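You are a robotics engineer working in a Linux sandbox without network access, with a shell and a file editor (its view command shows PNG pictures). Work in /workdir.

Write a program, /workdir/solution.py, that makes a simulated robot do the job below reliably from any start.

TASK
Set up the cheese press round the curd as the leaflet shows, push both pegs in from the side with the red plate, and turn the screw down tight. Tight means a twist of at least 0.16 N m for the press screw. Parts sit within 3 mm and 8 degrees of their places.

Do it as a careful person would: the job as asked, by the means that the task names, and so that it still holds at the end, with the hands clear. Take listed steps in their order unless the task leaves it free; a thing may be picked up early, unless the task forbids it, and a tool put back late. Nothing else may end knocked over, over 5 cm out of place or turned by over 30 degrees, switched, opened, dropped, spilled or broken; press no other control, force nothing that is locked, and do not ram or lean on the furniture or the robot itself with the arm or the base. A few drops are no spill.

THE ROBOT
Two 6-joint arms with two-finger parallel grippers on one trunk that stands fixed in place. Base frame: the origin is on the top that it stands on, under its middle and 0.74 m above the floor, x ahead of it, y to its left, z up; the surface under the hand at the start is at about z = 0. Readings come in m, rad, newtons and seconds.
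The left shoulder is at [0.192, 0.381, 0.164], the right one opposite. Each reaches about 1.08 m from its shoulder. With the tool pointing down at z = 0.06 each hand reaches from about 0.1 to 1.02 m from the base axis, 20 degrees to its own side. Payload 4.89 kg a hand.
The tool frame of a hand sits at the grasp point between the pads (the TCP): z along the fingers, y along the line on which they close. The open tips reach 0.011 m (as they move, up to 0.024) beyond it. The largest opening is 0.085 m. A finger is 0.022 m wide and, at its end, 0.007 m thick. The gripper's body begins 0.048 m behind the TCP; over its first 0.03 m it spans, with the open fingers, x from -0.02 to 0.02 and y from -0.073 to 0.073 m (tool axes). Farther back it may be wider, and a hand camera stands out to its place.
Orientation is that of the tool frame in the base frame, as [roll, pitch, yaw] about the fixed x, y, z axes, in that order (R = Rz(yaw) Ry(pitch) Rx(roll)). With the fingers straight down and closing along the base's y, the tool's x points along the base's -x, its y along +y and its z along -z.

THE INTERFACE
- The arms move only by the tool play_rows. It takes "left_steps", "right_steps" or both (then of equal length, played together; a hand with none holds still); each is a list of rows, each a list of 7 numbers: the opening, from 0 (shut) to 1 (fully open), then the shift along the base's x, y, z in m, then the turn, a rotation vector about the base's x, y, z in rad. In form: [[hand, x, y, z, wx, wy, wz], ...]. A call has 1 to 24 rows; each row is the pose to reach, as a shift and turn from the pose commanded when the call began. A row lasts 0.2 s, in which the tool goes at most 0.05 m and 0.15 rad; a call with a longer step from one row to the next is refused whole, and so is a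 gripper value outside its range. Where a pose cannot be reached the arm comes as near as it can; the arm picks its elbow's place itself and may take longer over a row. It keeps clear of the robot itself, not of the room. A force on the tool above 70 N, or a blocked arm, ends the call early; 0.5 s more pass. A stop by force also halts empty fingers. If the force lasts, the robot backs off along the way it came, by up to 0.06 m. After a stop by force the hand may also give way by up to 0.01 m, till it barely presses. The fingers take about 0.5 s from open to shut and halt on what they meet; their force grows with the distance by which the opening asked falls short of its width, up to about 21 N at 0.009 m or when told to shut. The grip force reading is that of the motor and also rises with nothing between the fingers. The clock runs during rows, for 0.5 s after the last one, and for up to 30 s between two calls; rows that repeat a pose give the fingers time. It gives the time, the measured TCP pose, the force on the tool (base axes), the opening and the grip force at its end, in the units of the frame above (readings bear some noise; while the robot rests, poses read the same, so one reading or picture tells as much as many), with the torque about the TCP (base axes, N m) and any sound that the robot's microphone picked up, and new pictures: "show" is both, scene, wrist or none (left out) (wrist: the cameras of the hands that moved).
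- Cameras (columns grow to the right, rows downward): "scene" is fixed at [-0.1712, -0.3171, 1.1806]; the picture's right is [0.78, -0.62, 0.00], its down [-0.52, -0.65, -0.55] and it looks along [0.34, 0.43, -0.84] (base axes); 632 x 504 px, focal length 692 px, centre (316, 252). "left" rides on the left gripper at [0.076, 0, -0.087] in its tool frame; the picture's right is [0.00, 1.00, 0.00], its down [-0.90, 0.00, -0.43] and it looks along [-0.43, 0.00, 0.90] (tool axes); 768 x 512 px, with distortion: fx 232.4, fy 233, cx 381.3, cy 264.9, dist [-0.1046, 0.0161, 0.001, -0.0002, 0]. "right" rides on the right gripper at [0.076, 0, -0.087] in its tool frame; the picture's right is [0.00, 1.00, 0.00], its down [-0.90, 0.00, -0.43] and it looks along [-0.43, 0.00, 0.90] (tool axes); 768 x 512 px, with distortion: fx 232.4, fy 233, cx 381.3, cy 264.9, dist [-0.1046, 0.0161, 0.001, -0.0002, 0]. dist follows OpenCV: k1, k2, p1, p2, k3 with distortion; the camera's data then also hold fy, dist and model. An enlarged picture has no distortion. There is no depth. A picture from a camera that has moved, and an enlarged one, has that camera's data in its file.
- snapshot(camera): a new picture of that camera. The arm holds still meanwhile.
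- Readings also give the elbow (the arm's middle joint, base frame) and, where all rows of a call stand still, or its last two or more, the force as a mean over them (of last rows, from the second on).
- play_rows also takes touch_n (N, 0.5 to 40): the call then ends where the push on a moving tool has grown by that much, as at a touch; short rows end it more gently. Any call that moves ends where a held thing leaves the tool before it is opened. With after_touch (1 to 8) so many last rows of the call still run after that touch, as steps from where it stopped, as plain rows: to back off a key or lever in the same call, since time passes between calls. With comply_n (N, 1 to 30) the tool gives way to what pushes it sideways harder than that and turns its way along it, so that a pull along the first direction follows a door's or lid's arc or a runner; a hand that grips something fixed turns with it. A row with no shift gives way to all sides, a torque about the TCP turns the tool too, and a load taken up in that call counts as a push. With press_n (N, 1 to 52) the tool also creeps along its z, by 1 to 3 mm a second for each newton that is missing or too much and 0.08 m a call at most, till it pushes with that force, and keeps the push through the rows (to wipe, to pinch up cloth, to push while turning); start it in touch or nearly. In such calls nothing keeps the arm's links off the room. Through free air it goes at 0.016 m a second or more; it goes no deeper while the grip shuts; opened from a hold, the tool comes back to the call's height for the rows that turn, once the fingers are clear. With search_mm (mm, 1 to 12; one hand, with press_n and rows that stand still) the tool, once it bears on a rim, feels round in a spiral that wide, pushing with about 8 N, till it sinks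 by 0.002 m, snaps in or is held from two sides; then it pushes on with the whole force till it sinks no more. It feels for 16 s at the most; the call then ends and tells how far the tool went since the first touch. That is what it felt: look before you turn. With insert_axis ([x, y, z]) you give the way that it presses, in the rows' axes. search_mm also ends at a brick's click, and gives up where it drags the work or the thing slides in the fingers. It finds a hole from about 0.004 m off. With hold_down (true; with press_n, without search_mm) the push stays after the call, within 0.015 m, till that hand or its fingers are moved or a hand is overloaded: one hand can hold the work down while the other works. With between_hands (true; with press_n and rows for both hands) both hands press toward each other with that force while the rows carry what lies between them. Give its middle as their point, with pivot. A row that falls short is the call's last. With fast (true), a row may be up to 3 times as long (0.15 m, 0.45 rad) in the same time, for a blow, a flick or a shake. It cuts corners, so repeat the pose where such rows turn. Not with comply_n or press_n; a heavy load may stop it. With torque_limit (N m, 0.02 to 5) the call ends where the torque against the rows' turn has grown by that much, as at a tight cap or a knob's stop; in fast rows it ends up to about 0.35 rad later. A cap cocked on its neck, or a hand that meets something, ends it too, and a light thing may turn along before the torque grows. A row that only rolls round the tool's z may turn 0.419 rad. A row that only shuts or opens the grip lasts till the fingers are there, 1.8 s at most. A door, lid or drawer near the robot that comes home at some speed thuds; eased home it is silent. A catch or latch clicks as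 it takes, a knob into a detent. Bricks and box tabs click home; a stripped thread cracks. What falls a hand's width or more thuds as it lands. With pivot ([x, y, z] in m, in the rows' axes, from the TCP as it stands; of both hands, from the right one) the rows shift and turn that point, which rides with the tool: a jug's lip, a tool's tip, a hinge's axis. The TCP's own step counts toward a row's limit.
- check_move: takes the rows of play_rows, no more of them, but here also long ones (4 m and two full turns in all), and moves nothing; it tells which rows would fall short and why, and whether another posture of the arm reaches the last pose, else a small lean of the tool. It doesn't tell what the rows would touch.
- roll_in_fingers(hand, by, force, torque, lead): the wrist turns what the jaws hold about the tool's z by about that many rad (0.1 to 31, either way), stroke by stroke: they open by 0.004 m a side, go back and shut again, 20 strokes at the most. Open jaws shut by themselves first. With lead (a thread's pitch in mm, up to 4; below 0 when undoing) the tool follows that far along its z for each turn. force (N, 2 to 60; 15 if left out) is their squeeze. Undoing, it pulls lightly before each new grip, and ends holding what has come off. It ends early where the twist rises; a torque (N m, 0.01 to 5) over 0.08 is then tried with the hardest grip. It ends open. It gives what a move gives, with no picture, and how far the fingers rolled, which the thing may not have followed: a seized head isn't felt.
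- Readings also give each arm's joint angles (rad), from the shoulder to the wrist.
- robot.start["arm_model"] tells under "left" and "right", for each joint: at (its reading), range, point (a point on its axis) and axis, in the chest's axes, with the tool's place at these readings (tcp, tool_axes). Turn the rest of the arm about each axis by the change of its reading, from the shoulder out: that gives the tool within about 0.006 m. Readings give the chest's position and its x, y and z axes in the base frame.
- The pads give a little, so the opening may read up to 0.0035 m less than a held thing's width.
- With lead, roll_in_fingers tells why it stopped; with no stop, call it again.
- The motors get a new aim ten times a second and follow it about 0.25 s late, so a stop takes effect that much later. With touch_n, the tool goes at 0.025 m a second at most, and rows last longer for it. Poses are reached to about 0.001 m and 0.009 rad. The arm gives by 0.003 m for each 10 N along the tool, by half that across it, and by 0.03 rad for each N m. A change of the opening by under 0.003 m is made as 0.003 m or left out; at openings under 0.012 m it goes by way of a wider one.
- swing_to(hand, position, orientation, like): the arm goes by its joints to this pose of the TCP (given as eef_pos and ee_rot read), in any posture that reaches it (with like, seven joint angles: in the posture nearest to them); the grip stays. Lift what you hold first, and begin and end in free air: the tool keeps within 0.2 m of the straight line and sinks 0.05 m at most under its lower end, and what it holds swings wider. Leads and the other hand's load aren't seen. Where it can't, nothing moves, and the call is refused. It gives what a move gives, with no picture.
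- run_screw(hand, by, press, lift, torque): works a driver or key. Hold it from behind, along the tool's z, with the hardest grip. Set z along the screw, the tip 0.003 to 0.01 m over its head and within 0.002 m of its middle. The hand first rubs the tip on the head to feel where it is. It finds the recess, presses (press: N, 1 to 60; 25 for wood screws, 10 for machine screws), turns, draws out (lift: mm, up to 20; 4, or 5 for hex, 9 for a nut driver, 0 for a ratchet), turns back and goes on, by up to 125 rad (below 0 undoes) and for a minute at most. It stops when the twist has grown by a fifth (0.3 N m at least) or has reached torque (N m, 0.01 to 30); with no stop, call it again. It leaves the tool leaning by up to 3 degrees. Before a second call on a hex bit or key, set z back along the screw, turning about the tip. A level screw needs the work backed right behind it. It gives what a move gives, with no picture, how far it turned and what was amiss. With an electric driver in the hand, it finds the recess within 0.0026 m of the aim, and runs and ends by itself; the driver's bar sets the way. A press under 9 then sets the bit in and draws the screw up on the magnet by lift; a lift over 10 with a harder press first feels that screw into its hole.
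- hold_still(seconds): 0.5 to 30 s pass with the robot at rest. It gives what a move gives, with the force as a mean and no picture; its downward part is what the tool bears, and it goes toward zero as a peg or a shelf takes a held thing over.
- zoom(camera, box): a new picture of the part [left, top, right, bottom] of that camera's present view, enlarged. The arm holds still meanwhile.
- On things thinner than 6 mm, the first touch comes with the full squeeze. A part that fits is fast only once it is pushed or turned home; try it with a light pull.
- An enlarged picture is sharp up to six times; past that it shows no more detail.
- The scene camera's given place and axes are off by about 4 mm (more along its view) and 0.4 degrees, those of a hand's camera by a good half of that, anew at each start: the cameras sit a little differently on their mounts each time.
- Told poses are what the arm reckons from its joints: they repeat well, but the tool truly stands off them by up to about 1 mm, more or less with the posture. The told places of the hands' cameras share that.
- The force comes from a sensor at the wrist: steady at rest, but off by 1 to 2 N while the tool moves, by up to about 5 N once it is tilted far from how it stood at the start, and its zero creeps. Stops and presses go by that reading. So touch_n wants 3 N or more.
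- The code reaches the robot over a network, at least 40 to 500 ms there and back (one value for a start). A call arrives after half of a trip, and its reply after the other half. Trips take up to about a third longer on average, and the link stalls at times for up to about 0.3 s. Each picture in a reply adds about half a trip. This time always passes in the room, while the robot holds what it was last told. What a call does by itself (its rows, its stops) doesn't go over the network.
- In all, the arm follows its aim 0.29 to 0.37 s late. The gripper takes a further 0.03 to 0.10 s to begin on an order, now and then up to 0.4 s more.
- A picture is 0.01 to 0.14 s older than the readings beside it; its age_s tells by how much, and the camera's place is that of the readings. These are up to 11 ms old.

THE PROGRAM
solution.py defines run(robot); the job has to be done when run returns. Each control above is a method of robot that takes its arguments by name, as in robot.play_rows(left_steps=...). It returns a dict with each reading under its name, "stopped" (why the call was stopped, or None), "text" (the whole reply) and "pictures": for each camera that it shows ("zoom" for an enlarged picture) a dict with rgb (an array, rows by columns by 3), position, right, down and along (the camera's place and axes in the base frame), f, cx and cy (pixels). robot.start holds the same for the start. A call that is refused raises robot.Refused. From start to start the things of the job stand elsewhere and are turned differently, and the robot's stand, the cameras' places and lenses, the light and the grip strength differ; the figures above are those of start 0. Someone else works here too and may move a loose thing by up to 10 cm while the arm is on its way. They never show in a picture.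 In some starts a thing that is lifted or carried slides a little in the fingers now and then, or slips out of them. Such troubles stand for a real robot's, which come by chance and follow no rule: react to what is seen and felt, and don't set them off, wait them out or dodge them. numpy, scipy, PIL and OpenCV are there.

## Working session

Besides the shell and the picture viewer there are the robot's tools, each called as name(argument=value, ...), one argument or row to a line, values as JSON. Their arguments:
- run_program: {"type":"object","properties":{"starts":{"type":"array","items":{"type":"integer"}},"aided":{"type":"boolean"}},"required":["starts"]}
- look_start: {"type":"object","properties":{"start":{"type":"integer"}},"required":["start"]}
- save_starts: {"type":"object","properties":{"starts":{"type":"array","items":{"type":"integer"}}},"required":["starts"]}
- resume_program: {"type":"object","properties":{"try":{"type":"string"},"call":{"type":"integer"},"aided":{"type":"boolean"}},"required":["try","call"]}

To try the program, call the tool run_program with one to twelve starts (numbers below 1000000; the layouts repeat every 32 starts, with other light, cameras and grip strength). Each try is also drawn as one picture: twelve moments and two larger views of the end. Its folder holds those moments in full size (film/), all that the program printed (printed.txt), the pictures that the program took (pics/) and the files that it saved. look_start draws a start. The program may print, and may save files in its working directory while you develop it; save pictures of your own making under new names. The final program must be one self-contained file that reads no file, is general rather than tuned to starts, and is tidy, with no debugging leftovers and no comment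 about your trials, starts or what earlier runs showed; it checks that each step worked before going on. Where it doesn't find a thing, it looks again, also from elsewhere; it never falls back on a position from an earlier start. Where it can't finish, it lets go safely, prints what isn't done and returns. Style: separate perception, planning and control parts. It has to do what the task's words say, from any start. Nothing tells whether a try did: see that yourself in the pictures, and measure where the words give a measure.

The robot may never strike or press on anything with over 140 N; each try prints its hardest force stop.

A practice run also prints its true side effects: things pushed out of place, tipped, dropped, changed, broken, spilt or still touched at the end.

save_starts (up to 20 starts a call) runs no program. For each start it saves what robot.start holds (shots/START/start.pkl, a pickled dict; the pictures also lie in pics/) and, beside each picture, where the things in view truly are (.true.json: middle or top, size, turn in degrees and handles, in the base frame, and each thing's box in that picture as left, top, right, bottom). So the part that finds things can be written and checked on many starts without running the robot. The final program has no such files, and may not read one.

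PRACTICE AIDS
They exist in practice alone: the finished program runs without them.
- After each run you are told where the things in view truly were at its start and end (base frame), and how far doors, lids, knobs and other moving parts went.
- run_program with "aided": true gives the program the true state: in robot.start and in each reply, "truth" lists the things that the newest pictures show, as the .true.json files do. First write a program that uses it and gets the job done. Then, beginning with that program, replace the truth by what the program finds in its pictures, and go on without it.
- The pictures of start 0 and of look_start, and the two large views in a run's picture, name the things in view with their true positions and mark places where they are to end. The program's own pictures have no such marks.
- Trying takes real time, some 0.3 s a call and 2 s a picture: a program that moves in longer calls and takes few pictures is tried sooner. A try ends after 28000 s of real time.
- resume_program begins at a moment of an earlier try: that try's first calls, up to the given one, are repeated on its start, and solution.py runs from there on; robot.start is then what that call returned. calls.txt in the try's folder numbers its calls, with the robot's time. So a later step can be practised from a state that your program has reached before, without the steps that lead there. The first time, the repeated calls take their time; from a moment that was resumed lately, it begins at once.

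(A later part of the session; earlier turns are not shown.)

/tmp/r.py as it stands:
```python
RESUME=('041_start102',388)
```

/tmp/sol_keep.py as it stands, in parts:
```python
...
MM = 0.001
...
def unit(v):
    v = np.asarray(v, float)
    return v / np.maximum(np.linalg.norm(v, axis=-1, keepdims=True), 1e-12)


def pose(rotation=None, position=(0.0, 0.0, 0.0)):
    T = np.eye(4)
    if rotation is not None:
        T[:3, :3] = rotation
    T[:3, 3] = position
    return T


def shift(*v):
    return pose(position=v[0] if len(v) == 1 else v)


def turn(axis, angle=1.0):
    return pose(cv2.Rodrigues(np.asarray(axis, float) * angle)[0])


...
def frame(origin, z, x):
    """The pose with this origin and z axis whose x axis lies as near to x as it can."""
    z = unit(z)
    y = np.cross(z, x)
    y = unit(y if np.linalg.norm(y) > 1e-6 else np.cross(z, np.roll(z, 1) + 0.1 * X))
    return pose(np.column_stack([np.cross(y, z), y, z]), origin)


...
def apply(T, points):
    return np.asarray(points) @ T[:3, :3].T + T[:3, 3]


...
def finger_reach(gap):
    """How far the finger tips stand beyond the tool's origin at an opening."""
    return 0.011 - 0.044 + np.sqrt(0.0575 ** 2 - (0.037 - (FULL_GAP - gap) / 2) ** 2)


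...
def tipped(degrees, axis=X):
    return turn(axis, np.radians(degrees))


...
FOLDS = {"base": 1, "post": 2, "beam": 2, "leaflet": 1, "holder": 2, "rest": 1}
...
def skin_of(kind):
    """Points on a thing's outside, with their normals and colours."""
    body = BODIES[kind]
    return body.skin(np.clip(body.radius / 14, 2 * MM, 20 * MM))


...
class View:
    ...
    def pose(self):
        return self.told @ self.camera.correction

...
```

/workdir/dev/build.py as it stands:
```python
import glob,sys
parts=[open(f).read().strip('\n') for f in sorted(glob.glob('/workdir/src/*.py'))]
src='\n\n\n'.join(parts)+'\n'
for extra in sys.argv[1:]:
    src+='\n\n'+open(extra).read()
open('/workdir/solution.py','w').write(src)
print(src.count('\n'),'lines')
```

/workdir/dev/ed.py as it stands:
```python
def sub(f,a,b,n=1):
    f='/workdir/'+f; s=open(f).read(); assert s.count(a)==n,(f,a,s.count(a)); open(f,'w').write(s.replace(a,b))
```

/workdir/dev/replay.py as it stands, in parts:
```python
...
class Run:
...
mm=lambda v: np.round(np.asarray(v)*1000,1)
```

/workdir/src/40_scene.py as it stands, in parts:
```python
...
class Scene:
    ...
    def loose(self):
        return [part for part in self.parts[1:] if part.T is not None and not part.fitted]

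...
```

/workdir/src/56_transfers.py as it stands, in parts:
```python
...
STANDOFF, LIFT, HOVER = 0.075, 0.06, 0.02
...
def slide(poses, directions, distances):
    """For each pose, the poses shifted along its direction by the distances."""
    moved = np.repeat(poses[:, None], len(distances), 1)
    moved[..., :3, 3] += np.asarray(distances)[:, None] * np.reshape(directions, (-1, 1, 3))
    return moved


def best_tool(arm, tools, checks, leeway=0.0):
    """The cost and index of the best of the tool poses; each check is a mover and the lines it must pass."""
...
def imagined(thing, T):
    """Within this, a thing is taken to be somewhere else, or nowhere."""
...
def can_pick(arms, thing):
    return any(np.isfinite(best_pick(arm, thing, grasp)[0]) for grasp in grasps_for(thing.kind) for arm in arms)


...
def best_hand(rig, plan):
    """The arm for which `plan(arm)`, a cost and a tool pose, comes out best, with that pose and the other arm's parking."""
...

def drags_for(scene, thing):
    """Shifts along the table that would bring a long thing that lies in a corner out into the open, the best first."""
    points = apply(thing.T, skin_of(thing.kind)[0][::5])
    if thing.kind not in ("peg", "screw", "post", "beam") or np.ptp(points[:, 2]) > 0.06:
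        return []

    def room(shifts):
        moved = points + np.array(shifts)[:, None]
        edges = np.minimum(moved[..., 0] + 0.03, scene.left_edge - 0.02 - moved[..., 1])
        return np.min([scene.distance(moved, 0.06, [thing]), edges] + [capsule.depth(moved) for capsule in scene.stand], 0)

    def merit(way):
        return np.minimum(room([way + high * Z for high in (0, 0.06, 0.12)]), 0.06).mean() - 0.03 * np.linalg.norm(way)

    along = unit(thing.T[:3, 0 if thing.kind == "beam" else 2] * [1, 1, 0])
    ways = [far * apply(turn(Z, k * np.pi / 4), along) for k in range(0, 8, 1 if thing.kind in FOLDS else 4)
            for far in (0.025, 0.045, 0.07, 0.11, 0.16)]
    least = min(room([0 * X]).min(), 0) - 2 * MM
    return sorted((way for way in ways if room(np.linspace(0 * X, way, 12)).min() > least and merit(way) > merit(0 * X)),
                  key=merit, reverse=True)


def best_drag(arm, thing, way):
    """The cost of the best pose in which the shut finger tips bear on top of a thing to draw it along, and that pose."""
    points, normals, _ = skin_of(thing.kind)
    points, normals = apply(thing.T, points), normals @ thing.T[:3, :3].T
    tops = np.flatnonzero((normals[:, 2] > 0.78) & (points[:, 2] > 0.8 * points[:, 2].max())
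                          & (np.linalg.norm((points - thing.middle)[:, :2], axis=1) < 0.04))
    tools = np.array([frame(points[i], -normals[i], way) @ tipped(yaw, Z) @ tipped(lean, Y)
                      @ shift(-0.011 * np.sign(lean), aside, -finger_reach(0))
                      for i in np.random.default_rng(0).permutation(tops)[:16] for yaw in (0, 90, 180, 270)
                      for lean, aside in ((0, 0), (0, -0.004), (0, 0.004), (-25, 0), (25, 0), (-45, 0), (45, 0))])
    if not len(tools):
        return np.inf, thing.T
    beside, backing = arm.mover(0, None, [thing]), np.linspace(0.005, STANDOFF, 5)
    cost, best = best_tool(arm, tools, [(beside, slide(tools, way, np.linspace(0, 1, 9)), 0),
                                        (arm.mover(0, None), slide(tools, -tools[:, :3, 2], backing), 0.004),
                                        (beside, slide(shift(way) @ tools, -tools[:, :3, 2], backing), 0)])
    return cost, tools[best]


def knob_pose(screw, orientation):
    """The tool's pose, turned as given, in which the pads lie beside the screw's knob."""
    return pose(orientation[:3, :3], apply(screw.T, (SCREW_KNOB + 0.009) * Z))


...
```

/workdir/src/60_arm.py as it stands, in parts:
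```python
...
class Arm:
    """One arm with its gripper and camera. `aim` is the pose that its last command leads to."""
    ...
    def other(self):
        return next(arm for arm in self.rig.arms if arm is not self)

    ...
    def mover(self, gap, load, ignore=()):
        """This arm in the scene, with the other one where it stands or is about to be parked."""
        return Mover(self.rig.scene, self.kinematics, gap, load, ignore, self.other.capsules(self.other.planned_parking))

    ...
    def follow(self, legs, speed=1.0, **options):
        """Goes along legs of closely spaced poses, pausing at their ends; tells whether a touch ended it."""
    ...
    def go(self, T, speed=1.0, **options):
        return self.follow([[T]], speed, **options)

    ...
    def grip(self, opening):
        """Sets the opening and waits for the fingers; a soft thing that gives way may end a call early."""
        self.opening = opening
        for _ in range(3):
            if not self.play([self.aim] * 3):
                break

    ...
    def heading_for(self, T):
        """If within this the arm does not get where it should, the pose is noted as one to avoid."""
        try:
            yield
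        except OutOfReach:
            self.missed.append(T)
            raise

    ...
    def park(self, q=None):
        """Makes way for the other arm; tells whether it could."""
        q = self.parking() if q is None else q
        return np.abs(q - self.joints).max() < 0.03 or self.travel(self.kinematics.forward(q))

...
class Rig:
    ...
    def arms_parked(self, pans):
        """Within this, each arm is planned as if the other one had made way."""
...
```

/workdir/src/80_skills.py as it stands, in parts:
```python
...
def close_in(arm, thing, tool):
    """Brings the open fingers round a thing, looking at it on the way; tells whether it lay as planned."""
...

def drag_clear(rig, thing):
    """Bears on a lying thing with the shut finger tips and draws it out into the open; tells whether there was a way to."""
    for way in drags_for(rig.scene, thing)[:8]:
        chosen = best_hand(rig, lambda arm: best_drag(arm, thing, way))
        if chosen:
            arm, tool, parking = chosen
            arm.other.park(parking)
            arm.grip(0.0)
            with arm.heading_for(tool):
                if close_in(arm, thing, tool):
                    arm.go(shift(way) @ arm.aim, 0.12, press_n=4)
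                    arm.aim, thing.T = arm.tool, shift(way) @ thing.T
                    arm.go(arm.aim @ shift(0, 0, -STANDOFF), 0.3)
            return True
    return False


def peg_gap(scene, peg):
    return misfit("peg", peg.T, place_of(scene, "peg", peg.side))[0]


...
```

```bash
cd /workdir; cat > /tmp/e1.py <<'EOF'
exec(open('/workdir/dev/ed.py').read())
s=open('src/56_transfers.py').read()
a=s.index('def best_drag('); b=s.index('def knob_pose(')
new='''def best_shove(arm, thing, way):
    """The cost of the best pose from which the shut finger tips push a lying thing along the table, and that pose."""
    ahead, aside = unit(way), unit(np.cross(Z, way))
    points = apply(thing.T, skin_of(thing.kind)[0])
    rear = points[points @ ahead < (points @ ahead).min() + 3 * MM].mean(0)
    tips, tools = list(itertools.product((-0.011, 0.011), (-0.007, 0.007), [finger_reach(0)])), []
    for yaw, lean, sway, offset in itertools.product(
            (0, 90, 180, 270), (0, -20, -40, 15), (0, -15, 15, -30, 30), (0, -3 * MM, 3 * MM)):
        R = tipped(sway, ahead) @ tipped(lean, aside) @ frame((0, 0, 0), -Z, ahead) @ tipped(yaw, Z)
        corners = apply(R, tips) @ np.column_stack([ahead, aside, Z])
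        low = corners[corners[:, 2] < corners[:, 2].min() + 4 * MM]
        tools.append(shift((rear @ ahead - 7 * MM - corners[:, 0].max()) * ahead + (rear @ aside + offset - low[:, 1].mean()) * aside
                           + (2 * MM - low[:, 2].min()) * Z) @ R)
    tools, beside, backing = np.array(tools), arm.mover(0, None, [thing]), np.linspace(0, STANDOFF, 6)
    cost, best = best_tool(arm, tools, [(arm.mover(0, None), slide(tools, -tools[:, :3, 2], backing), 0),
                                        (beside, slide(tools, way, np.linspace(0, 1, 9)), 0),
                                        (beside, slide(shift(way) @ tools, -tools[:, :3, 2], backing), 0)])
    return cost, tools[best]


'''
s=s[:a]+new+s[b:]
s=s.replace('def drags_for(','def shoves_for(')
open('src/56_transfers.py','w').write(s)
s=open('src/80_skills.py').read()
a=s.index('def drag_clear('); b=s.index('def peg_gap(')
new='''def shove_clear(rig, thing):
    """Pushes a lying thing out into the open with the shut finger tips; tells whether there was a way to."""
    for way in shoves_for(rig.scene, thing)[:10]:
        chosen = best_hand(rig, lambda arm: best_shove(arm, thing, way))
        if chosen:
            arm, tool, parking = chosen
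            arm.other.park(parking)
            arm.grip(0.0)
            with arm.heading_for(tool):
                if close_in(arm, thing, tool):
                    start = arm.aim
                    arm.go(shift(way) @ start, 0.1, touch_n=5)
                    thing.T = shift((arm.aim - start)[:3, 3]) @ thing.T
                    arm.follow([[shift(-4 * MM * unit(way)) @ arm.aim], [arm.aim @ shift(0, 0, -STANDOFF)]], 0.3)
            return True
    return False


'''
s=s[:a]+new+s[b:]
open('src/80_skills.py','w').write(s)
sub('src/90_main.py','drag_clear','shove_clear')
sub('src/56_transfers.py','for far in (0.025, 0.045, 0.07, 0.11, 0.16)]','for far in (0.03, 0.05, 0.075, 0.11, 0.16)]')
EOF
python /tmp/e1.py; python dev/build.py; cat > /tmp/t5.py <<'EOF'
exec(open('/workdir/dev/replay.py').read())
import time
for run,ck in (('041_start102',388),('040_start99',422),('040_start101',394)):
    R=Run(run); rig=R.ck(ck); S=rig.scene
    for peg in [p for p in S.loose() if p.kind=='peg']:
        print(run, mm(peg.middle), np.round(peg.T[:3,2],2))
        for way in shoves_for(S,peg)[:10]:
            t=time.time(); ch=best_hand(rig, lambda arm: best_shove(arm,peg,way))
            print('  ', mm(way), ch and (ch[0].name, np.round(ch[1][:3,2],2), mm(ch[1][:3,3])), f'{time.time()-t:.1f}s')
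            if ch:
                with imagined(peg, shift(way)@peg.T), rig.arms_parked(Arm.PARKING): print('     pickable', can_pick(rig.arms,peg))
                break
EOF
python /tmp/t5.py
```

```text
3078 lines
041_start102 [ 386.2 -118.9    7.1] [-0.99 -0.03  0.11]
   [-159.9   -4.2    0. ] None 4.9s
   [75.  2.  0.] ('right', array([-0.27,  0.24, -0.93]), array([ 345.3, -129.8,   29.2])) 0.9s
     pickable True
040_start99 [456.9 355.6   6.5] [-0.82 -0.57  0.11]
   [24.6 17.1  0. ] None 1.1s
   [41.1 28.5  0. ] None 1.0s
040_start101 [ 129.5 -314.    10.8] [-0.89  0.46 -0.05]
   [-66.8  34.2   0. ] None 6.8s
   [-44.5  22.8   0. ] None 7.0s
   [-26.7  13.7   0. ] None 7.1s
   [-97.9  50.1   0. ] None 7.0s
```

```bash
cd /workdir; cat > /tmp/e1.py <<'EOF'
exec(open('/workdir/dev/ed.py').read())
sub('src/56_transfers.py','''    ways = [far * apply(turn(Z, k * np.pi / 4), along) for k in range(0, 8, 1 if thing.kind in FOLDS else 4)
            for far in (0.03, 0.05, 0.075, 0.11, 0.16)]''','''    ways = [far * apply(turn(Z, k * np.pi / 4), along) for k in range(8) for far in (0.03, 0.05, 0.075, 0.11)]''')
sub('src/56_transfers.py','''                  key=merit, reverse=True)''','''                  key=lambda way: 0.1 * np.linalg.norm(np.cross(way, along)) - merit(way))''')
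EOF
python /tmp/e1.py; python dev/build.py; python /tmp/t5.py
```

```text
3077 lines
041_start102 [ 386.2 -118.9    7.1] [-0.99 -0.03  0.11]
   [-51.6 -54.4   0. ] ('right', array([ 0.,  0., -1.]), array([ 429.2, -105.8,   26.2])) 2.2s
     pickable True
040_start99 [456.9 355.6   6.5] [-0.82 -0.57  0.11]
   [24.6 17.1  0. ] None 1.1s
   [41.1 28.5  0. ] None 1.1s
   [29.5 -5.3  0. ] None 1.0s
   [ 19.5 108.3   0. ] None 1.1s
   [ 17.1 -24.6   0. ] None 0.9s
   [ 28.5 -41.1   0. ] None 0.9s
   [ 5.3 29.5  0. ] None 1.1s
   [ 8.9 49.2  0. ] None 1.1s
   [49.2 -8.9  0. ] None 1.0s
   [13.3 73.8  0. ] None 1.1s
040_start101 [ 129.5 -314.    10.8] [-0.89  0.46 -0.05]
   [-66.8  34.2   0. ] None 7.0s
   [-44.5  22.8   0. ] None 7.0s
   [-15.4  47.6   0. ] None 7.0s
   [-26.7  13.7   0. ] None 6.7s
   [-23.   71.4   0. ] None 6.5s
   [-9.2 28.5  0. ] None 6.9s
   [-33.8 104.7   0. ] None 7.1s
   [-97.9  50.1   0. ] None 7.2s
```

```bash
cd /workdir; python dev/build.py /tmp/r.py dev/spy.py
```

```text
3179 lines
```

resume_program(
  try="041_start102",
  call=388,
  aided=true,
)

```text
start 102: the program ran to its end; ended at 1687 s after 270 calls; force stops 0; side effects: none; picture: runs/044_start102/film.png
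truly, at the start (base frame, m): cheese press base middle [0.339, 0.014, 0.021], turned -91.0 degrees; press post middle [0.297, -0.171, 0.096], turned -4.0 degrees; locking peg middle [0.349, -0.207, 0.007], turned 16.0 degrees; press post middle [0.14, -0.2, 0.096], turned -24.0 degrees; locking peg middle [0.353, -0.376, 0.006], turned 121.0 degrees; whey dish middle [0.145, 0.224, 0.012], turned 101.0 degrees; drainer middle [0.249, 0.362, 0.009], turned 104.0 degrees; round curd middle [0.385, 0.435, 0.018], turned -180.0 degrees; mould hoop middle [0.381, 0.228, 0.026], turned 29.0 degrees; pressure block middle [0.456, -0.108, 0.013], turned -80.0 degrees; cross beam middle [0.143, 0.009, 0.015], turned -66.0 degrees; press screw middle [0.466, 0.089, 0.016], turned 72.0 degrees; leaflet middle [0.624, 0.052, 0.133], turned -89.0 degrees; gingerbread man middle [0.46, -0.445, 0.045], turned -90.0 degrees; post holder middle [0.445, -0.24, 0.017], turned -90.0 degrees; curd saucer middle [0.41, 0.335, 0.004], turned -90.0 degrees
truly, at the end (base frame, m): cheese press base middle [0.339, 0.014, 0.021], turned -91.0 degrees; press post middle [0.337, -0.074, 0.107], turned -91.0 degrees; locking peg middle [0.337, 0.102, 0.182], turned -91.0 degrees; press post middle [0.34, 0.102, 0.107], turned 89.0 degrees; locking peg middle [0.334, -0.074, 0.182], turned -91.0 degrees; whey dish middle [0.338, 0.013, 0.048], turned 101.0 degrees; drainer middle [0.339, 0.013, 0.049], turned 43.0 degrees; mould hoop middle [0.34, 0.014, 0.071], turned -2.0 degrees; follower middle [0.34, 0.014, 0.097], turned 139.0 degrees; pressure block middle [0.339, 0.013, 0.115], turned -81.0 degrees; cross beam middle [0.339, 0.014, 0.169], turned -91.0 degrees; press screw middle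 [0.339, 0.014, 0.173], turned 66.0 degrees; door gable middle [0.475, -0.575, 0.059], turned -90.0 degrees; side wall middle [0.375, -0.575, 0.038], turned -90.0 degrees; garden board middle [0.38, -0.815, 0.011], turned -90.0 degrees; leaflet middle [0.618, -0.815, 0.133], turned -90.0 degrees
trouble: no way was found to take the peg where it lay
the press is set up, pegged and tight
```

```bash
cd /workdir; cut -c1-200 runs/044_start102/log.txt | head -40
```

```text
[388 916s c1] -- look_again [ 0.386 -0.119  0.007]
[400 951s c27] == peg None
[400 951s c49] == peg None
[401 983s c51]     grip gap 0.0 f30.9
[404 991s c52]     refit peg 0.96 v1 d[-0.5  0.4 -0.9] r2 e[-0.4  0.6 -0.1]
[406 994s c52]     refit peg 0.95 v1 d[ 0.1 -0.1  0.1] r3 e[-0.4  0.4  0. ]
[408 999s c52]     go touch 5 -> False off[ 0.   0.3 -0.1] F[ 0.1 -0.5  0.7] gap 0.0
[409 1004s c52]     go touch 5 -> False off[ 0.4  0.4 -0. ] F[0.7 0.  0.9] gap 0.0
[410 1007s c52] TROUBLE no way was found to take the peg where it lay
[411 1010s c52] -- look_again [ 0.334 -0.173  0.007]
[422 1038s c55]     refit peg 0.01 v4 d[0. 0. 0.] r0 e[-30.5 -33.9   1. ]
[422 1038s c57] |     found | peg 0.93 [ 0.36 -0.14]
[422 1038s c77] == peg peg right cost 5.22 g2.44 w8/26 tilt 31 side None at [ 0.365 -0.139  0.007] park -1.0
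[425 1068s c77]     refit peg 0.95 v1 d[-0.2 -0.2 -0.2] r2 e[-0.5  0.1  0.8]
[427 1070s c77]     refit peg 0.96 v1 d[-0.4  0.  -0.1] r2 e[-0.8  0.1  0.7]
[429 1076s c77]     go touch 5 -> False off[ 0.6 -0.1  0.4] F[-0.4 -0.6  0. ] gap 25.9
[430 1078s c77]     grip gap 7.9 f43.6
[433 1081s c77]     held peg 0.93 d[ 0.2  0.2 -0.3] r[-0. 20. -9.] e[-0.1  0.1  0.8]
[437 1088s c78]     held peg 0.93 d[-0.2  0.4  0.2] r[ -1.   3. -22.] e[ 0.4  0.4 -0.1]
[440 1091s c78]     look covers 0.94 f238
[440 1091s c78]     held peg 0.93 d[-0.2  0.2  0.3] r[-1.  2. -9.] e[-0.2 -0.  -0.6]
[442 1096s c78]     go touch 5 -> False off[0.8 0.1 0.6] F[-0.1  0.2  1.9] gap 7.9
[442 1096s c78]   pushed peg [-0.3  0.7  4. ]
[446 1102s c78]     refit peg 0.96 v1 d[-0.2  0.2 -0. ] r5 e[0.5 0.4 0.5]
[446 1102s c79] == peg peg right cost 1.51 g0.35 w16/34 tilt 14 side -1 at [ 0.32  -0.2    0.007] park -1.0
[449 1109s c80]     refit peg 0.94 v1 d[-0.6 -0.2  0.8] r4 e[-0.1  0.2  1.4]
[451 1112s c80]     refit peg 0.94 v1 d[-0.2 -0.1  0.2] r1 e[-0.3  0.1  1.6]
[453 1117s c80]     go touch 5 -> False off[ 0.2  0.5 -0.1] F[ 0.2 -1.1  0.7] gap 33.6
[454 1119s c80]     grip gap 15.6 f43.8
[457 1122s c80]     held peg 0.88 d[-0.1 -0.1 -0.6] r[ -0. -15.  19.] e[-1.7  0.1  1.2]
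[461 1130s c80]     held peg 0.92 d[-0.2 -0.1 -0.3] r[ -0. -12.  17.] e[-1.4  0.3  1.7]
[461 1130s c81]     refit beam 0.90 v2 d[-0.9  1.1  0.1] r2 e[-1.2  0.9  0.3]
[461 1130s c81]     refit post 0.87 v2 d[-0.5  0.4 -0.6] r6 e[-1.2  0.4  0.7]
[461 1130s c81]     refit beam 0.89 v2 d[-0.3  0.2  0.1] r0 e[-1.5  1.1  0.5]
[464 1134s c81]     held peg 0.91 d[-0.3 -0.1 -0.3] r[ -0. -16.  17.] e[-1.3 -0.4  1.8]
[464 1134s c81]     refit beam 0.88 v2 d[-0.3  0.   0.4] r1 e[-1.8  1.1  0.9]
[464 1134s c82]     refit post 0.89 v2 d[ 0.7 -0.3 -0.3] r2 e[-0.5  0.1  0.4]
[464 1134s c82]     refit beam 0.86 v2 d[-0.  -0.2  0. ] r1 e[-1.8  0.9  0.9]
[466 1143s c82]     go touch 5 -> True off[-4.7 -0.6  0.5] F[-0.5 -0.8  0.9] gap 15.6
[466 1143s c82]   pushed peg [3.8 0.8 1.4]
```

```bash
cd /workdir; python dev/build.py; cat src/00_head.py src/40_scene.py src/70_looking.py
```

```text
3077 lines
"""Assemble the cheese press round the curd, peg the beam and turn the screw down tight."""

import itertools
from collections import Counter, namedtuple
from contextlib import contextmanager, suppress
from functools import cached_property, lru_cache

import cv2
import numpy as np
from scipy import ndimage
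from scipy.spatial import cKDTree
from scipy.spatial.transform import Rotation
# ======================================================================================
# Perception: what is known of the table
# ======================================================================================

OPEN_PADS = Body([Block((-0.011, 0.04255, -0.027), (0.011, 0.04915, 0.0104), place=turn(Z, a)) for a in (0, np.pi)],
                 spacing=1.5 * MM)


class Thing:
    """A thing of a known kind. T is its pose, or None while it is in a hand or its whereabouts are unknown.

    A part that sits in the press is `fitted`; `side` then tells the two posts and the two pegs apart."""

    def __init__(self, kind):
        self.kind, self.body = kind, BODIES[kind]
        self.T, self.held, self.fitted, self.side = None, False, False, 0

    @property
    def middle(self):
        return apply(self.T, self.body.middle)

    @property
    def corners(self):
        return corners_of(self.body, self.T)


class Scene:
    """The kit's parts, the other known things, and a map of whatever else stands on the table.

    The map draws things some millimetres too large; `trim` of that is taken off when a part can't be had otherwise."""

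    LOW, HIGH, CELL = np.array([-0.1, -0.95, 0.0]), np.array([0.7, 0.9, 0.4]), 0.005

    # The wall beyond the table, the table's length, and the edge of the open door as seen from the table's left end.
    WALL, LENGTH, DOOR = 0.715, 1.92, frame((-0.06, 0.1, 0), Z, (0.369, 0.929, 0))

    def __init__(self, bases):
        self.parts = [Thing(kind) for kind in KIT]
        self.bystanders = [Thing(kind) for kind in BYSTANDERS]
        self.base = self.parts[0]
        self.bases, self.stand = bases, stand_capsules(bases)
        self.left_edge = 0.45
        self.heights = self.clutter = None
        self.trim = 0.0

    def known(self, ignore=()):
        return [thing for thing in self.parts + self.bystanders if thing.T is not None and thing not in ignore]

    def scenery(self, ignore=()):
        return [(thing.body, thing.T) for thing in self.known(ignore)]

    def of_kind(self, *kinds):
        return [thing for thing in self.parts + self.bystanders if thing.kind in kinds]

    def missing(self):
        return [part for part in self.parts if part.T is None and not part.held]

    def loose(self):
        return [part for part in self.parts[1:] if part.T is not None and not part.fitted]

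    def fitted(self, kind, side=0):
        return next((part for part in self.parts if part.fitted and part.kind == kind and part.side == side), None)

    def press(self):
        return [self.base] + [part for part in self.parts if part.fitted]

    def move_press(self, T):
        """Puts the base at a new pose, together with all that sits on it."""
        change = T @ inverse(self.base.T)
        for part in self.press():
            part.T = change @ part.T

    def distance_to_room(self, points):
        """How far points are from the walls, the curtain at the table's right end, and the door and its handle at its left."""
        x, y, z = points.T
        along, behind, _ = apply(inverse(shift(self.left_edge * Y) @ self.DOOR), points).T
        right = y - self.left_edge + self.LENGTH
        curtain, door = beyond(x + 0.08, right - 0.17), beyond(-along - 0.025, -behind - 0.01)
        return np.min([self.WALL - x, right, curtain, door, beyond(0.03 - along, -behind - 0.075, z - 0.3)], 0)

    def distance(self, points, within, ignore=()):
        """How far points are from all things and from the room; a lower bound beyond `within`."""
        flat = points.reshape(-1, 3)
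        within = np.broadcast_to(within, points.shape[:-1]).ravel()
        free = self.distance_to_room(flat)
        low = np.flatnonzero(flat[:, 2] < 0.29 + within)
        if self.clutter is not None:
            cells = (flat[low] - self.LOW) / self.CELL
            free[low] = np.minimum(free[low], ndimage.map_coordinates(self.clutter, cells.T, order=1, mode="nearest") + self.trim)
        for thing in self.known(ignore):
            offset = flat[low] - thing.middle
            near = low[np.einsum("ij,ij->i", offset, offset) < (thing.body.radius + within[low]) ** 2]
            if len(near):
                free[near] = np.minimum(free[near], thing.body.depth(apply(inverse(thing.T), flat[near]), within[near]))
        return free.reshape(points.shape[:-1])

    # ---- finding things anew

    def bears(self, sighting):
        """Whether a thing so seen would be within the room and lie on the table or against something."""
        points = apply(sighting.T, skin_of(sighting.kind)[0])
        flat = points[:, 2].min() < 5 * MM and not leans(sighting.kind, sighting.T)
        return self.distance_to_room(points).min() > -0.015 and (flat or self.distance(points, 0.02).min() < 8 * MM)

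    def lowered(self, kind, T):
        """The pose at which a thing, lowered from some way over the pose T, meets the table or another thing."""
        heights = np.arange(0.09, -0.06, -2 * MM)
        points = apply(T, skin_of(kind)[0][::3]) + heights[:, None, None] * Z
        blocked = np.minimum(self.distance(points, 2 * MM), points[..., 2]).min(1) < -MM
        return shift(heights[max(np.argmax(np.append(blocked, True)) - 1, 0)] * Z) @ T

    def find_at(self, thing, poses, views):
        """Looks for a missing thing at and about some poses, where its colours may not set it off from its neighbours."""
        kind, scenery = thing.kind, self.scenery()
        near = nearest_views(views, kind, poses[0], scenery, 4)
        if len(near) > 1:
            sightings = [settle(kind, T, near, scenery, give=30) for T in poses]
            best = best_of([Sighting(kind, None)] + [s for s in sightings if s.score > DOUBTFUL and self.bears(s)
                                                     and all(overlap(s, other) < 0.1 for other in self.known())])
            thing.T = best.T

    def find(self, things, views, least, low=LOW, high=HIGH, propped=None):
        """Looks in the views for those of the things whose whereabouts are unknown."""
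        things = [thing for thing in things if thing.T is None and not thing.held]
        kinds = [thing.kind for thing in things]
        for sighting in find_things(views, kinds, self.known(), low[:2], high[:2], least, propped) if things else ():
            next(thing for thing in things if thing.kind == sighting.kind and thing.T is None).T = sighting.T

    def take_stock(self, views):
        """Finds all things in views of the whole table: first the plainest, which serve to align the cameras."""
        for thing in self.known():
            thing.T = None
        self.find(self.of_kind("base", "hoop", "dish", "drainer", "holder", "saucer"), views, 0.58)
        landmarks = {thing: resting_guess(thing.kind, thing.T) for thing in self.known()}
        if len(landmarks) > 2:
            fit_edges(list(landmarks.values()), views, (), (5 * MM, 2.5 * MM, 1.5 * MM), list({view.camera for view in views}))
        for thing, guess in landmarks.items():
            thing.T = guess.T
        self.find(self.of_kind("leaflet", "beam", "base"), views, 0.55)
        for least in (0.65, 0.52):
            self.find(self.parts + self.bystanders, views, least)
        self.map_rest(views)

    def face_base(self, views):
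        """Turns the base's pose so that the red plate is on its -y side; tells whether the views leave no doubt of that."""
        poses = [self.base.T, self.base.T @ turn(Z, np.pi)]
        red = [red_plate_seen(T, views, self.scenery([self.base])) for T in poses]
        self.base.T = poses[int(np.argmax(red))]
        return max(red) > 0.6 + 4 * min(red)

    def map_rest(self, views):
        """Maps the table's left edge and all that is not among the known things."""
        self.left_edge, heights = map_table(views, self.known(), self.LOW[:2], self.HIGH[:2], self.CELL)
        self.set_clutter(heights, self.known())

    def footprint(self, thing):
        """A mask of the table's cells that a thing covers."""
        covered = np.zeros(np.round((self.HIGH - self.LOW)[:2] / self.CELL).astype(int), np.uint8)
        cells = np.round((apply(thing.T, skin_of(thing.kind)[0]) - self.LOW) / self.CELL).astype(np.int32)
        return cv2.fillConvexPoly(covered, cv2.convexHull(cells[:, [1, 0]].copy()), 1) > 0

    def set_clutter(self, heights, explained):
        """Takes heights over the table's cells as obstacles, except at the things that explain them."""
        covered = np.any([heights < 0] + [self.footprint(thing) for thing in explained], 0)
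        self.heights = np.where(ndimage.binary_dilation(covered, iterations=3), 0, heights)
        levels = np.arange(0, self.HIGH[2], self.CELL, np.float32)
        squared = np.ones((*heights.shape, len(levels)), np.float32)
        for z in levels[levels < self.heights.max()]:
            beside = (ndimage.distance_transform_edt(self.heights <= z) * self.CELL).astype(np.float32)
            np.minimum(squared, beside[..., None] ** 2 + np.maximum(levels - z, 0) ** 2, out=squared)
        self.clutter = np.sqrt(squared) - self.CELL / 2

    # ---- keeping known things up to date

    def refit(self, thing, views, spread=0.01, give=1.0, load=(), least=DOUBTFUL):
        """Fits a thing from its last pose, keeps the result if it is believable, and gives its score."""
        give *= 6 if leans(thing.kind, thing.T) and not thing.fitted else 1
        scenery = self.scenery([thing]) + list(load)

        def tried(poses):
            return [settle(thing.kind, T, views, scenery, spread, give) for T in poses]

        sighting = track(thing.kind, thing.T, views, scenery, spread, give)
        if thing.kind in ("peg", "screw") and thing.fitted:
            sighting = unless_bettered(sighting, tried(thing.T @ shift(k * 0.005 * Z) for k in range(-5, 5) if k))
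        if thing.kind == "screw":
            sighting = unless_bettered(sighting, tried(sighting.T @ tipped(degrees, Z) for degrees in (15, 30, 45)))
        score = max(sighting.score, sighting.support - 0.3)
        if score > least:
            if thing is self.base:
                self.move_press(sighting.T)
            thing.T = sighting.T
        return score

    def relocate(self, thing, views):
        """Looks for a loose thing at and near its last pose; tells whether it was found."""
        scenery, middle = self.scenery([thing]), thing.middle[:2]
        best = best_of([polish(settle(thing.kind, thing.T, views, scenery), views, scenery)]
                       + find_things(views, [thing.kind], self.known([thing]), middle - 0.25, middle + 0.25, DOUBTFUL))
        if best.score > DOUBTFUL:
            thing.T = best.T
        return best.score > DOUBTFUL

    def press_stands(self, views, load=()):
        """Whether the views plainly show the press at its last pose: by its beam if that is on, or else by its base."""
        beam = self.fitted("beam")
        return (beam is not None and self.refit(beam, views, 0.0015, 0.5, load, SURE) > SURE
                or self.refit(self.base, views, 0.003, load=load, least=0.85) > 0.85)

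    def relocate_press(self, views, load=()):
        """Looks for the base, with all that sits on it, at and near its last pose; tells whether it was found."""
        last, others = self.base.T, self.known(self.press())
        riders = [(part.body, inverse(last) @ part.T) for part in self.press()[1:]]
        layers = Layers(views, [unexplained(view, others) for view in views], last[:2, 3] - 0.3, last[:2, 3] + 0.3)

        def fit(T, *spreads):
            for spread in spreads:
                scenery = self.scenery(self.press()) + list(load) + [(body, T @ rider) for body, rider in riders]
                sighting = track("base", T, views, scenery, spread)
                T = sighting.T
            return sighting

        starts = [T if T[:3, 0] @ last[:3, 0] > 0 else T @ turn(Z, np.pi)
                  for _, T, *_ in candidates(layers, "base", rests_of("base")[0], 4)]
        best = unless_bettered(fit(last, 0.003), [fit(T, 0.01, 0.003) for T in [last] + starts])
        if best.score > DOUBTFUL:
            self.move_press(best.T)
        return best.score > DOUBTFUL

    def calibrate(self, camera, carrier, views):
        """Fits a camera's mount to views of the base and of the open pads; tells whether the result is sound."""
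        before = camera.correction
        base = resting_guess("base", self.base.T)
        pads = Guess(OPEN_PADS, np.eye(4), [0.4 * MM, 0.1 * MM, 0.5 * MM, 0.002, 0.002, 0.002], np.eye(4), carrier)
        fit_edges([base, pads], views, self.scenery([self.base]), (6 * MM, 3 * MM, 1.5 * MM, MM, 0.6 * MM), [camera])
        if base.support < SURE:
            camera.correction = before
            return False
        self.move_press(base.T)
        camera.calibrated = True
        return True

    def review(self, views, low=LOW, high=HIGH):
        """Brings up to date what fresh views show of a region: things may have been moved, knocked or dropped."""
        exact = [view for view in views if view.camera.calibrated] or views

        def showing(thing, among):
            near = nearest_views(among, thing.kind, thing.T, self.scenery([thing]), 4)
            return near if len(near) > 1 and np.all((thing.middle > low) & (thing.middle < high)) else []

        def colours_agree(thing, near, least):
            return colour_match(thing.kind, thing.T, near, self.scenery([thing])) > least

        near = showing(self.base, exact)
        if near and not self.press_stands(near):
            self.relocate_press(exact)
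        top = self.press()[-1]
        for part in self.press()[:0:-1]:
            near = showing(part, exact)
            if not near or part.kind in ("drainer", "curd", "follower") and part is not self.press()[-1]:
                continue
            if part.kind in ("beam", "peg", "screw"):
                self.refit(part, near, 0.002, 3 if part.kind == "screw" else 0.5)
            elif part is top:
                sighting = track(part.kind, part.T, near, self.scenery([part]), 0.006, 3)
                moved = apply(sighting.T, part.body.middle) - part.middle
                if sighting.score > 0.65 and np.linalg.norm(moved * [1, 1, 0.4]) > 2 * MM:
                    part.T, part.fitted = sighting.T, False
            if not colours_agree(part, near, 0.25) and track(part.kind, part.T, near, self.scenery([part]), MM).support < 0.45:
                part.T, part.fitted = None, False
        doubted = {}
        for thing in self.known(self.press()):
            near = showing(thing, views)
            if near and self.refit(thing, near) < 0.6:
                doubted[thing] = thing.T if colours_agree(thing, near, 0.5) else None
                thing.T = None
        for least, propped in ((0.65, None), (0.6, self.bears), (0.52, None)):
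            self.find(self.missing() + [thing for thing in doubted if thing in self.bystanders], views, least, low, high, propped)
        for thing, T in doubted.items():
            if thing.T is None and T is not None and all(overlap(Sighting(thing.kind, T), o) < 0.1 for o in self.known()):
                thing.T = T
        if self.heights is not None:
            self.set_clutter(self.heights, [thing for thing in self.known() if np.mean(self.heights[self.footprint(thing)] > 0) > 0.5])
# ======================================================================================
# Control: moving the cameras to look
# ======================================================================================

# Postures from which an arm's camera covers its half of the table: pan, the wrist's reach, and the hand's pitch.
SURVEY = ((0.85, 0.27, 0.0), (0.5, 0.38, 0.1), (0.15, 0.44, 0.15), (0.15, 0.2, 0.0), (-0.45, 0.4, 0.15),
          (-0.75, 0.17, 0.0), (-1.35, 0.24, 0.0))
SECOND_SURVEY = ((0.7, 0.4, 0.3), (0.55, 0.15, -0.3), (0.3, 0.3, -0.4), (-0.15, 0.42, -0.1), (-0.3, 0.25, -0.4),
                 (-0.9, 0.35, -0.2), (-1.25, 0.17, -0.4))


def facing(direction, yaw):
    """The tool's orientation in which its camera sees along a direction, clear of the fingers."""
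    return frame((0, 0, 0), direction, [np.cos(yaw), np.sin(yaw), 0]) @ turn(X, -0.33) @ inverse(CAMERA_MOUNT)


def travel_to_any(arm, tools):
    """Goes to the first of the poses that the arm can take with room to spare; tells whether there was one."""
    tools = np.array(tools)
    q = arm.kinematics.solve(tools)
    out_from_column = np.linalg.norm((arm.kinematics.chain(q)["knuckle"] - arm.kinematics.base)[:, :2], axis=1)
    easy = (arm.mover(arm.gap, arm.load).room(q) > 0.012) & (np.abs(q[:, 0]) < 1.7) & (out_from_column > 0.22)
    return any(arm.travel(T) for T in tools[easy][:3])


def go_to_viewpoint(arm, target, far, tilt, azimuth, yaw=0.0):
    """Goes to see a target from about this side; the angles count from the direction in which the arm reaches."""
    heading = np.arctan2(*(target - arm.kinematics.base)[1::-1])
    ahead, wanted = apply(turn(Z, heading), X), apply(turn(Z, heading + azimuth) @ turn(Y, tilt), Z)
    return travel_to_any(arm, [
        shift(target + (far + more) * unit(wanted + lean * ahead)) @ facing(-wanted - lean * ahead, heading - np.pi / 2 + yaw + twist)
        for lean, more, twist in itertools.product((0, -0.4, 0.4, -0.8), (0, 0.07), (0, -0.6, 0.6, -1.3, 1.3))])


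def look_at_shoulder(arm, pan):
    """Views of the table round the arm's column, where its shoulder will swing, taken with the first joint at `pan`."""
    kinematics, views = arm.kinematics, []
    for far in (0.42, 0.22):
        chain = {name: v[0] for name, v in kinematics.chain(kinematics.from_polar(np.array([[pan, far, 0.45, 0, 0, 0]]))).items()}
        sight = kinematics.base * [1, 1, 0] + 0.2 * chain["side"] + 0.08 * chain["link"] - chain["knuckle"]
        turns = [facing(sight, np.arctan2(chain["link"][1], chain["link"][0]) + yaw) for yaw in (-1.57, -0.8, -2.4)]
        if travel_to_any(arm, [pose(R[:3, :3], chain["knuckle"] + kinematics.hand * R[:3, 2]) for R in turns]):
            views.append(arm.look())
    return views


def survey_with(arm, postures):
    kinematics, views = arm.kinematics, []
    for pan, far, pitch in postures:
        if any(arm.travel(kinematics.forward(kinematics.from_polar(np.array([[pan, far + more, 0.42, 0, 0, pan]]))[0])
                          @ turn(Y, pitch - 1.5 * more)) for more in (0, 0.08, 0.16)):
            views.append(arm.look())
    return views


def survey(rig, postures):
    """Views of the whole table."""
    views = []
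    for arm in sorted(rig.arms, key=lambda arm: -arm.joints[0]):
        arm.other.park()
        views += survey_with(arm, postures[::1 if arm.joints[0] > -0.3 else -1])
    return views


def first_survey(rig):
    """Views of the whole table, taken so that no shoulder swings before standing posts have been looked for."""
    scene, views = rig.scene, [arm.look() for arm in rig.arms]
    pans = {arm: arm.joints[0] for arm in rig.arms}
    early = views + [view for arm in rig.arms for view in look_at_shoulder(arm, pans[arm])]
    scene.find(scene.of_kind("post"), early, 0.45)
    for arm in sorted(rig.arms, key=lambda arm: -pans[arm]):
        arm.other.park()
        for pan in np.arange(pans[arm] + 0.7, 0.6, 0.7):
            early += look_at_shoulder(arm, pan)
            scene.find(scene.of_kind("post"), early, 0.45)
        views += survey_with(arm, SURVEY)
    return views


def look_round(rig, spot, radius=0.2):
    """Views of a spot and what lies round it, from several sides."""
    spot, views = np.array([*spot[:2], min(spot[2], 0.1)]), []
    points = spot + radius * np.array([X, -X, Y, -Y])
    for arm in sorted(rig.arms, key=lambda arm: abs(np.linalg.norm(spot - arm.kinematics.base) - 0.45) - arm.camera.calibrated):
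        if len(views) < 3:
            arm.other.park()
            for tilt, azimuth in ((0.5, 1.6), (0.0, 0.0), (0.5, -1.6), (0.45, np.pi)):
                if go_to_viewpoint(arm, spot, 0.38, tilt, azimuth):
                    views.append(arm.look(points))
    return views


def find_in_press(scene, views):
    """Looks for the part that was to go in next at its place, if it is missing."""
    kind = next_kind(scene)
    for place in open_places(scene, kind) if kind else ():
        for part in [part for part in scene.missing() if part.kind == kind][:1]:
            scene.find_at(part, landings(scene, kind, place), views)


def look_again(rig, spot):
    """Brings the scene up to date round a spot, and over the whole table if a part is then missing."""
    scene = rig.scene
    views = look_round(rig, spot)
    find_in_press(scene, views)
    scene.review(views, np.maximum(spot - [0.3, 0.3, 1], scene.LOW), np.minimum(spot + [0.3, 0.3, 1], scene.HIGH))
    if scene.missing():
        search_table(rig, views)


def search_table(rig, views):
    """Looks over the whole table, twice if need be, for what is missing; `views` are still valid ones."""
    for postures in (SURVEY, SECOND_SURVEY):
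        views = views + survey(rig, postures)
        rig.scene.review(views)
        find_in_press(rig.scene, views)
        if not rig.scene.missing():
            break
    rig.scene.map_rest(views)


def calibrate(arm):
    """Finds how the arm's camera truly sits, from views of its finger pads and of the base; gives those of the base."""
    scene = arm.rig.scene
    if not arm.can_face(scene.base.middle):
        return []
    arm.other.park()
    arm.grip(FULL_GAP)
    for _ in range(2):
        views = []
        for far, tilt, azimuth, yaw in ((0.27, 0.05, 0, 1.5), (0.3, 0.55, -1.6, 0), (0.3, 0.55, 1.6, 0), (0.27, 0.05, 0, -1.5)):
            if go_to_viewpoint(arm, scene.base.middle, far, tilt, azimuth, yaw):
                views.append(arm.look(scene.base.corners, 0.012))
        pads = arm.look(corners_of(OPEN_PADS, arm.tool), 0.003)
        pads.screens = []
        if len(views) < 2 or scene.calibrate(arm.camera, arm.name, views + [pads]):
            return views
        look_again(arm.rig, scene.base.middle)
    return []


def find_red_plate(rig):
    """Looks at the base's long sides till it is plain which of them bears the red plate."""
    scene, views = rig.scene, []
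    for tilt, arm in itertools.product((0.8, 0.45), sorted(rig.arms, key=lambda arm: -arm.joints[0])):
        arm.other.park()
        reach = scene.base.middle - arm.kinematics.base
        for side in (-1, 1):
            outward = side * scene.base.T[:3, 1]
            azimuth = np.arctan2(np.cross(reach, outward)[2], reach @ outward)
            if go_to_viewpoint(arm, scene.base.middle, 0.3, tilt, azimuth):
                views.append(arm.look(scene.base.corners, 0.012))
        if views and scene.refit(scene.base, views, 0.003) < SURE:
            raise Trouble("the base is not where it was seen", scene.base.middle)
        if scene.face_base(views):
            return
    raise Trouble("the red plate was not seen on the base", scene.base.middle)


def explore(rig):
    """Finds the kit and all else on the table, and calibrates the cameras."""
    scene, views = rig.scene, first_survey(rig)
    scene.take_stock(views)
    if scene.missing():
        views += survey(rig, SECOND_SURVEY)
        scene.take_stock(views)
    if scene.base.T is None:
        raise Unfinished("the base was not found")
    scene.face_base(views)
    if not scene.face_base([view for arm in sorted(rig.arms, key=lambda arm: -arm.joints[0]) for view in calibrate(arm)]):
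        find_red_plate(rig)
    for thing in scene.known([scene.base]):
        scene.refit(thing, nearest_views(views, thing.kind, thing.T, scene.scenery([thing])), 0.004)
```

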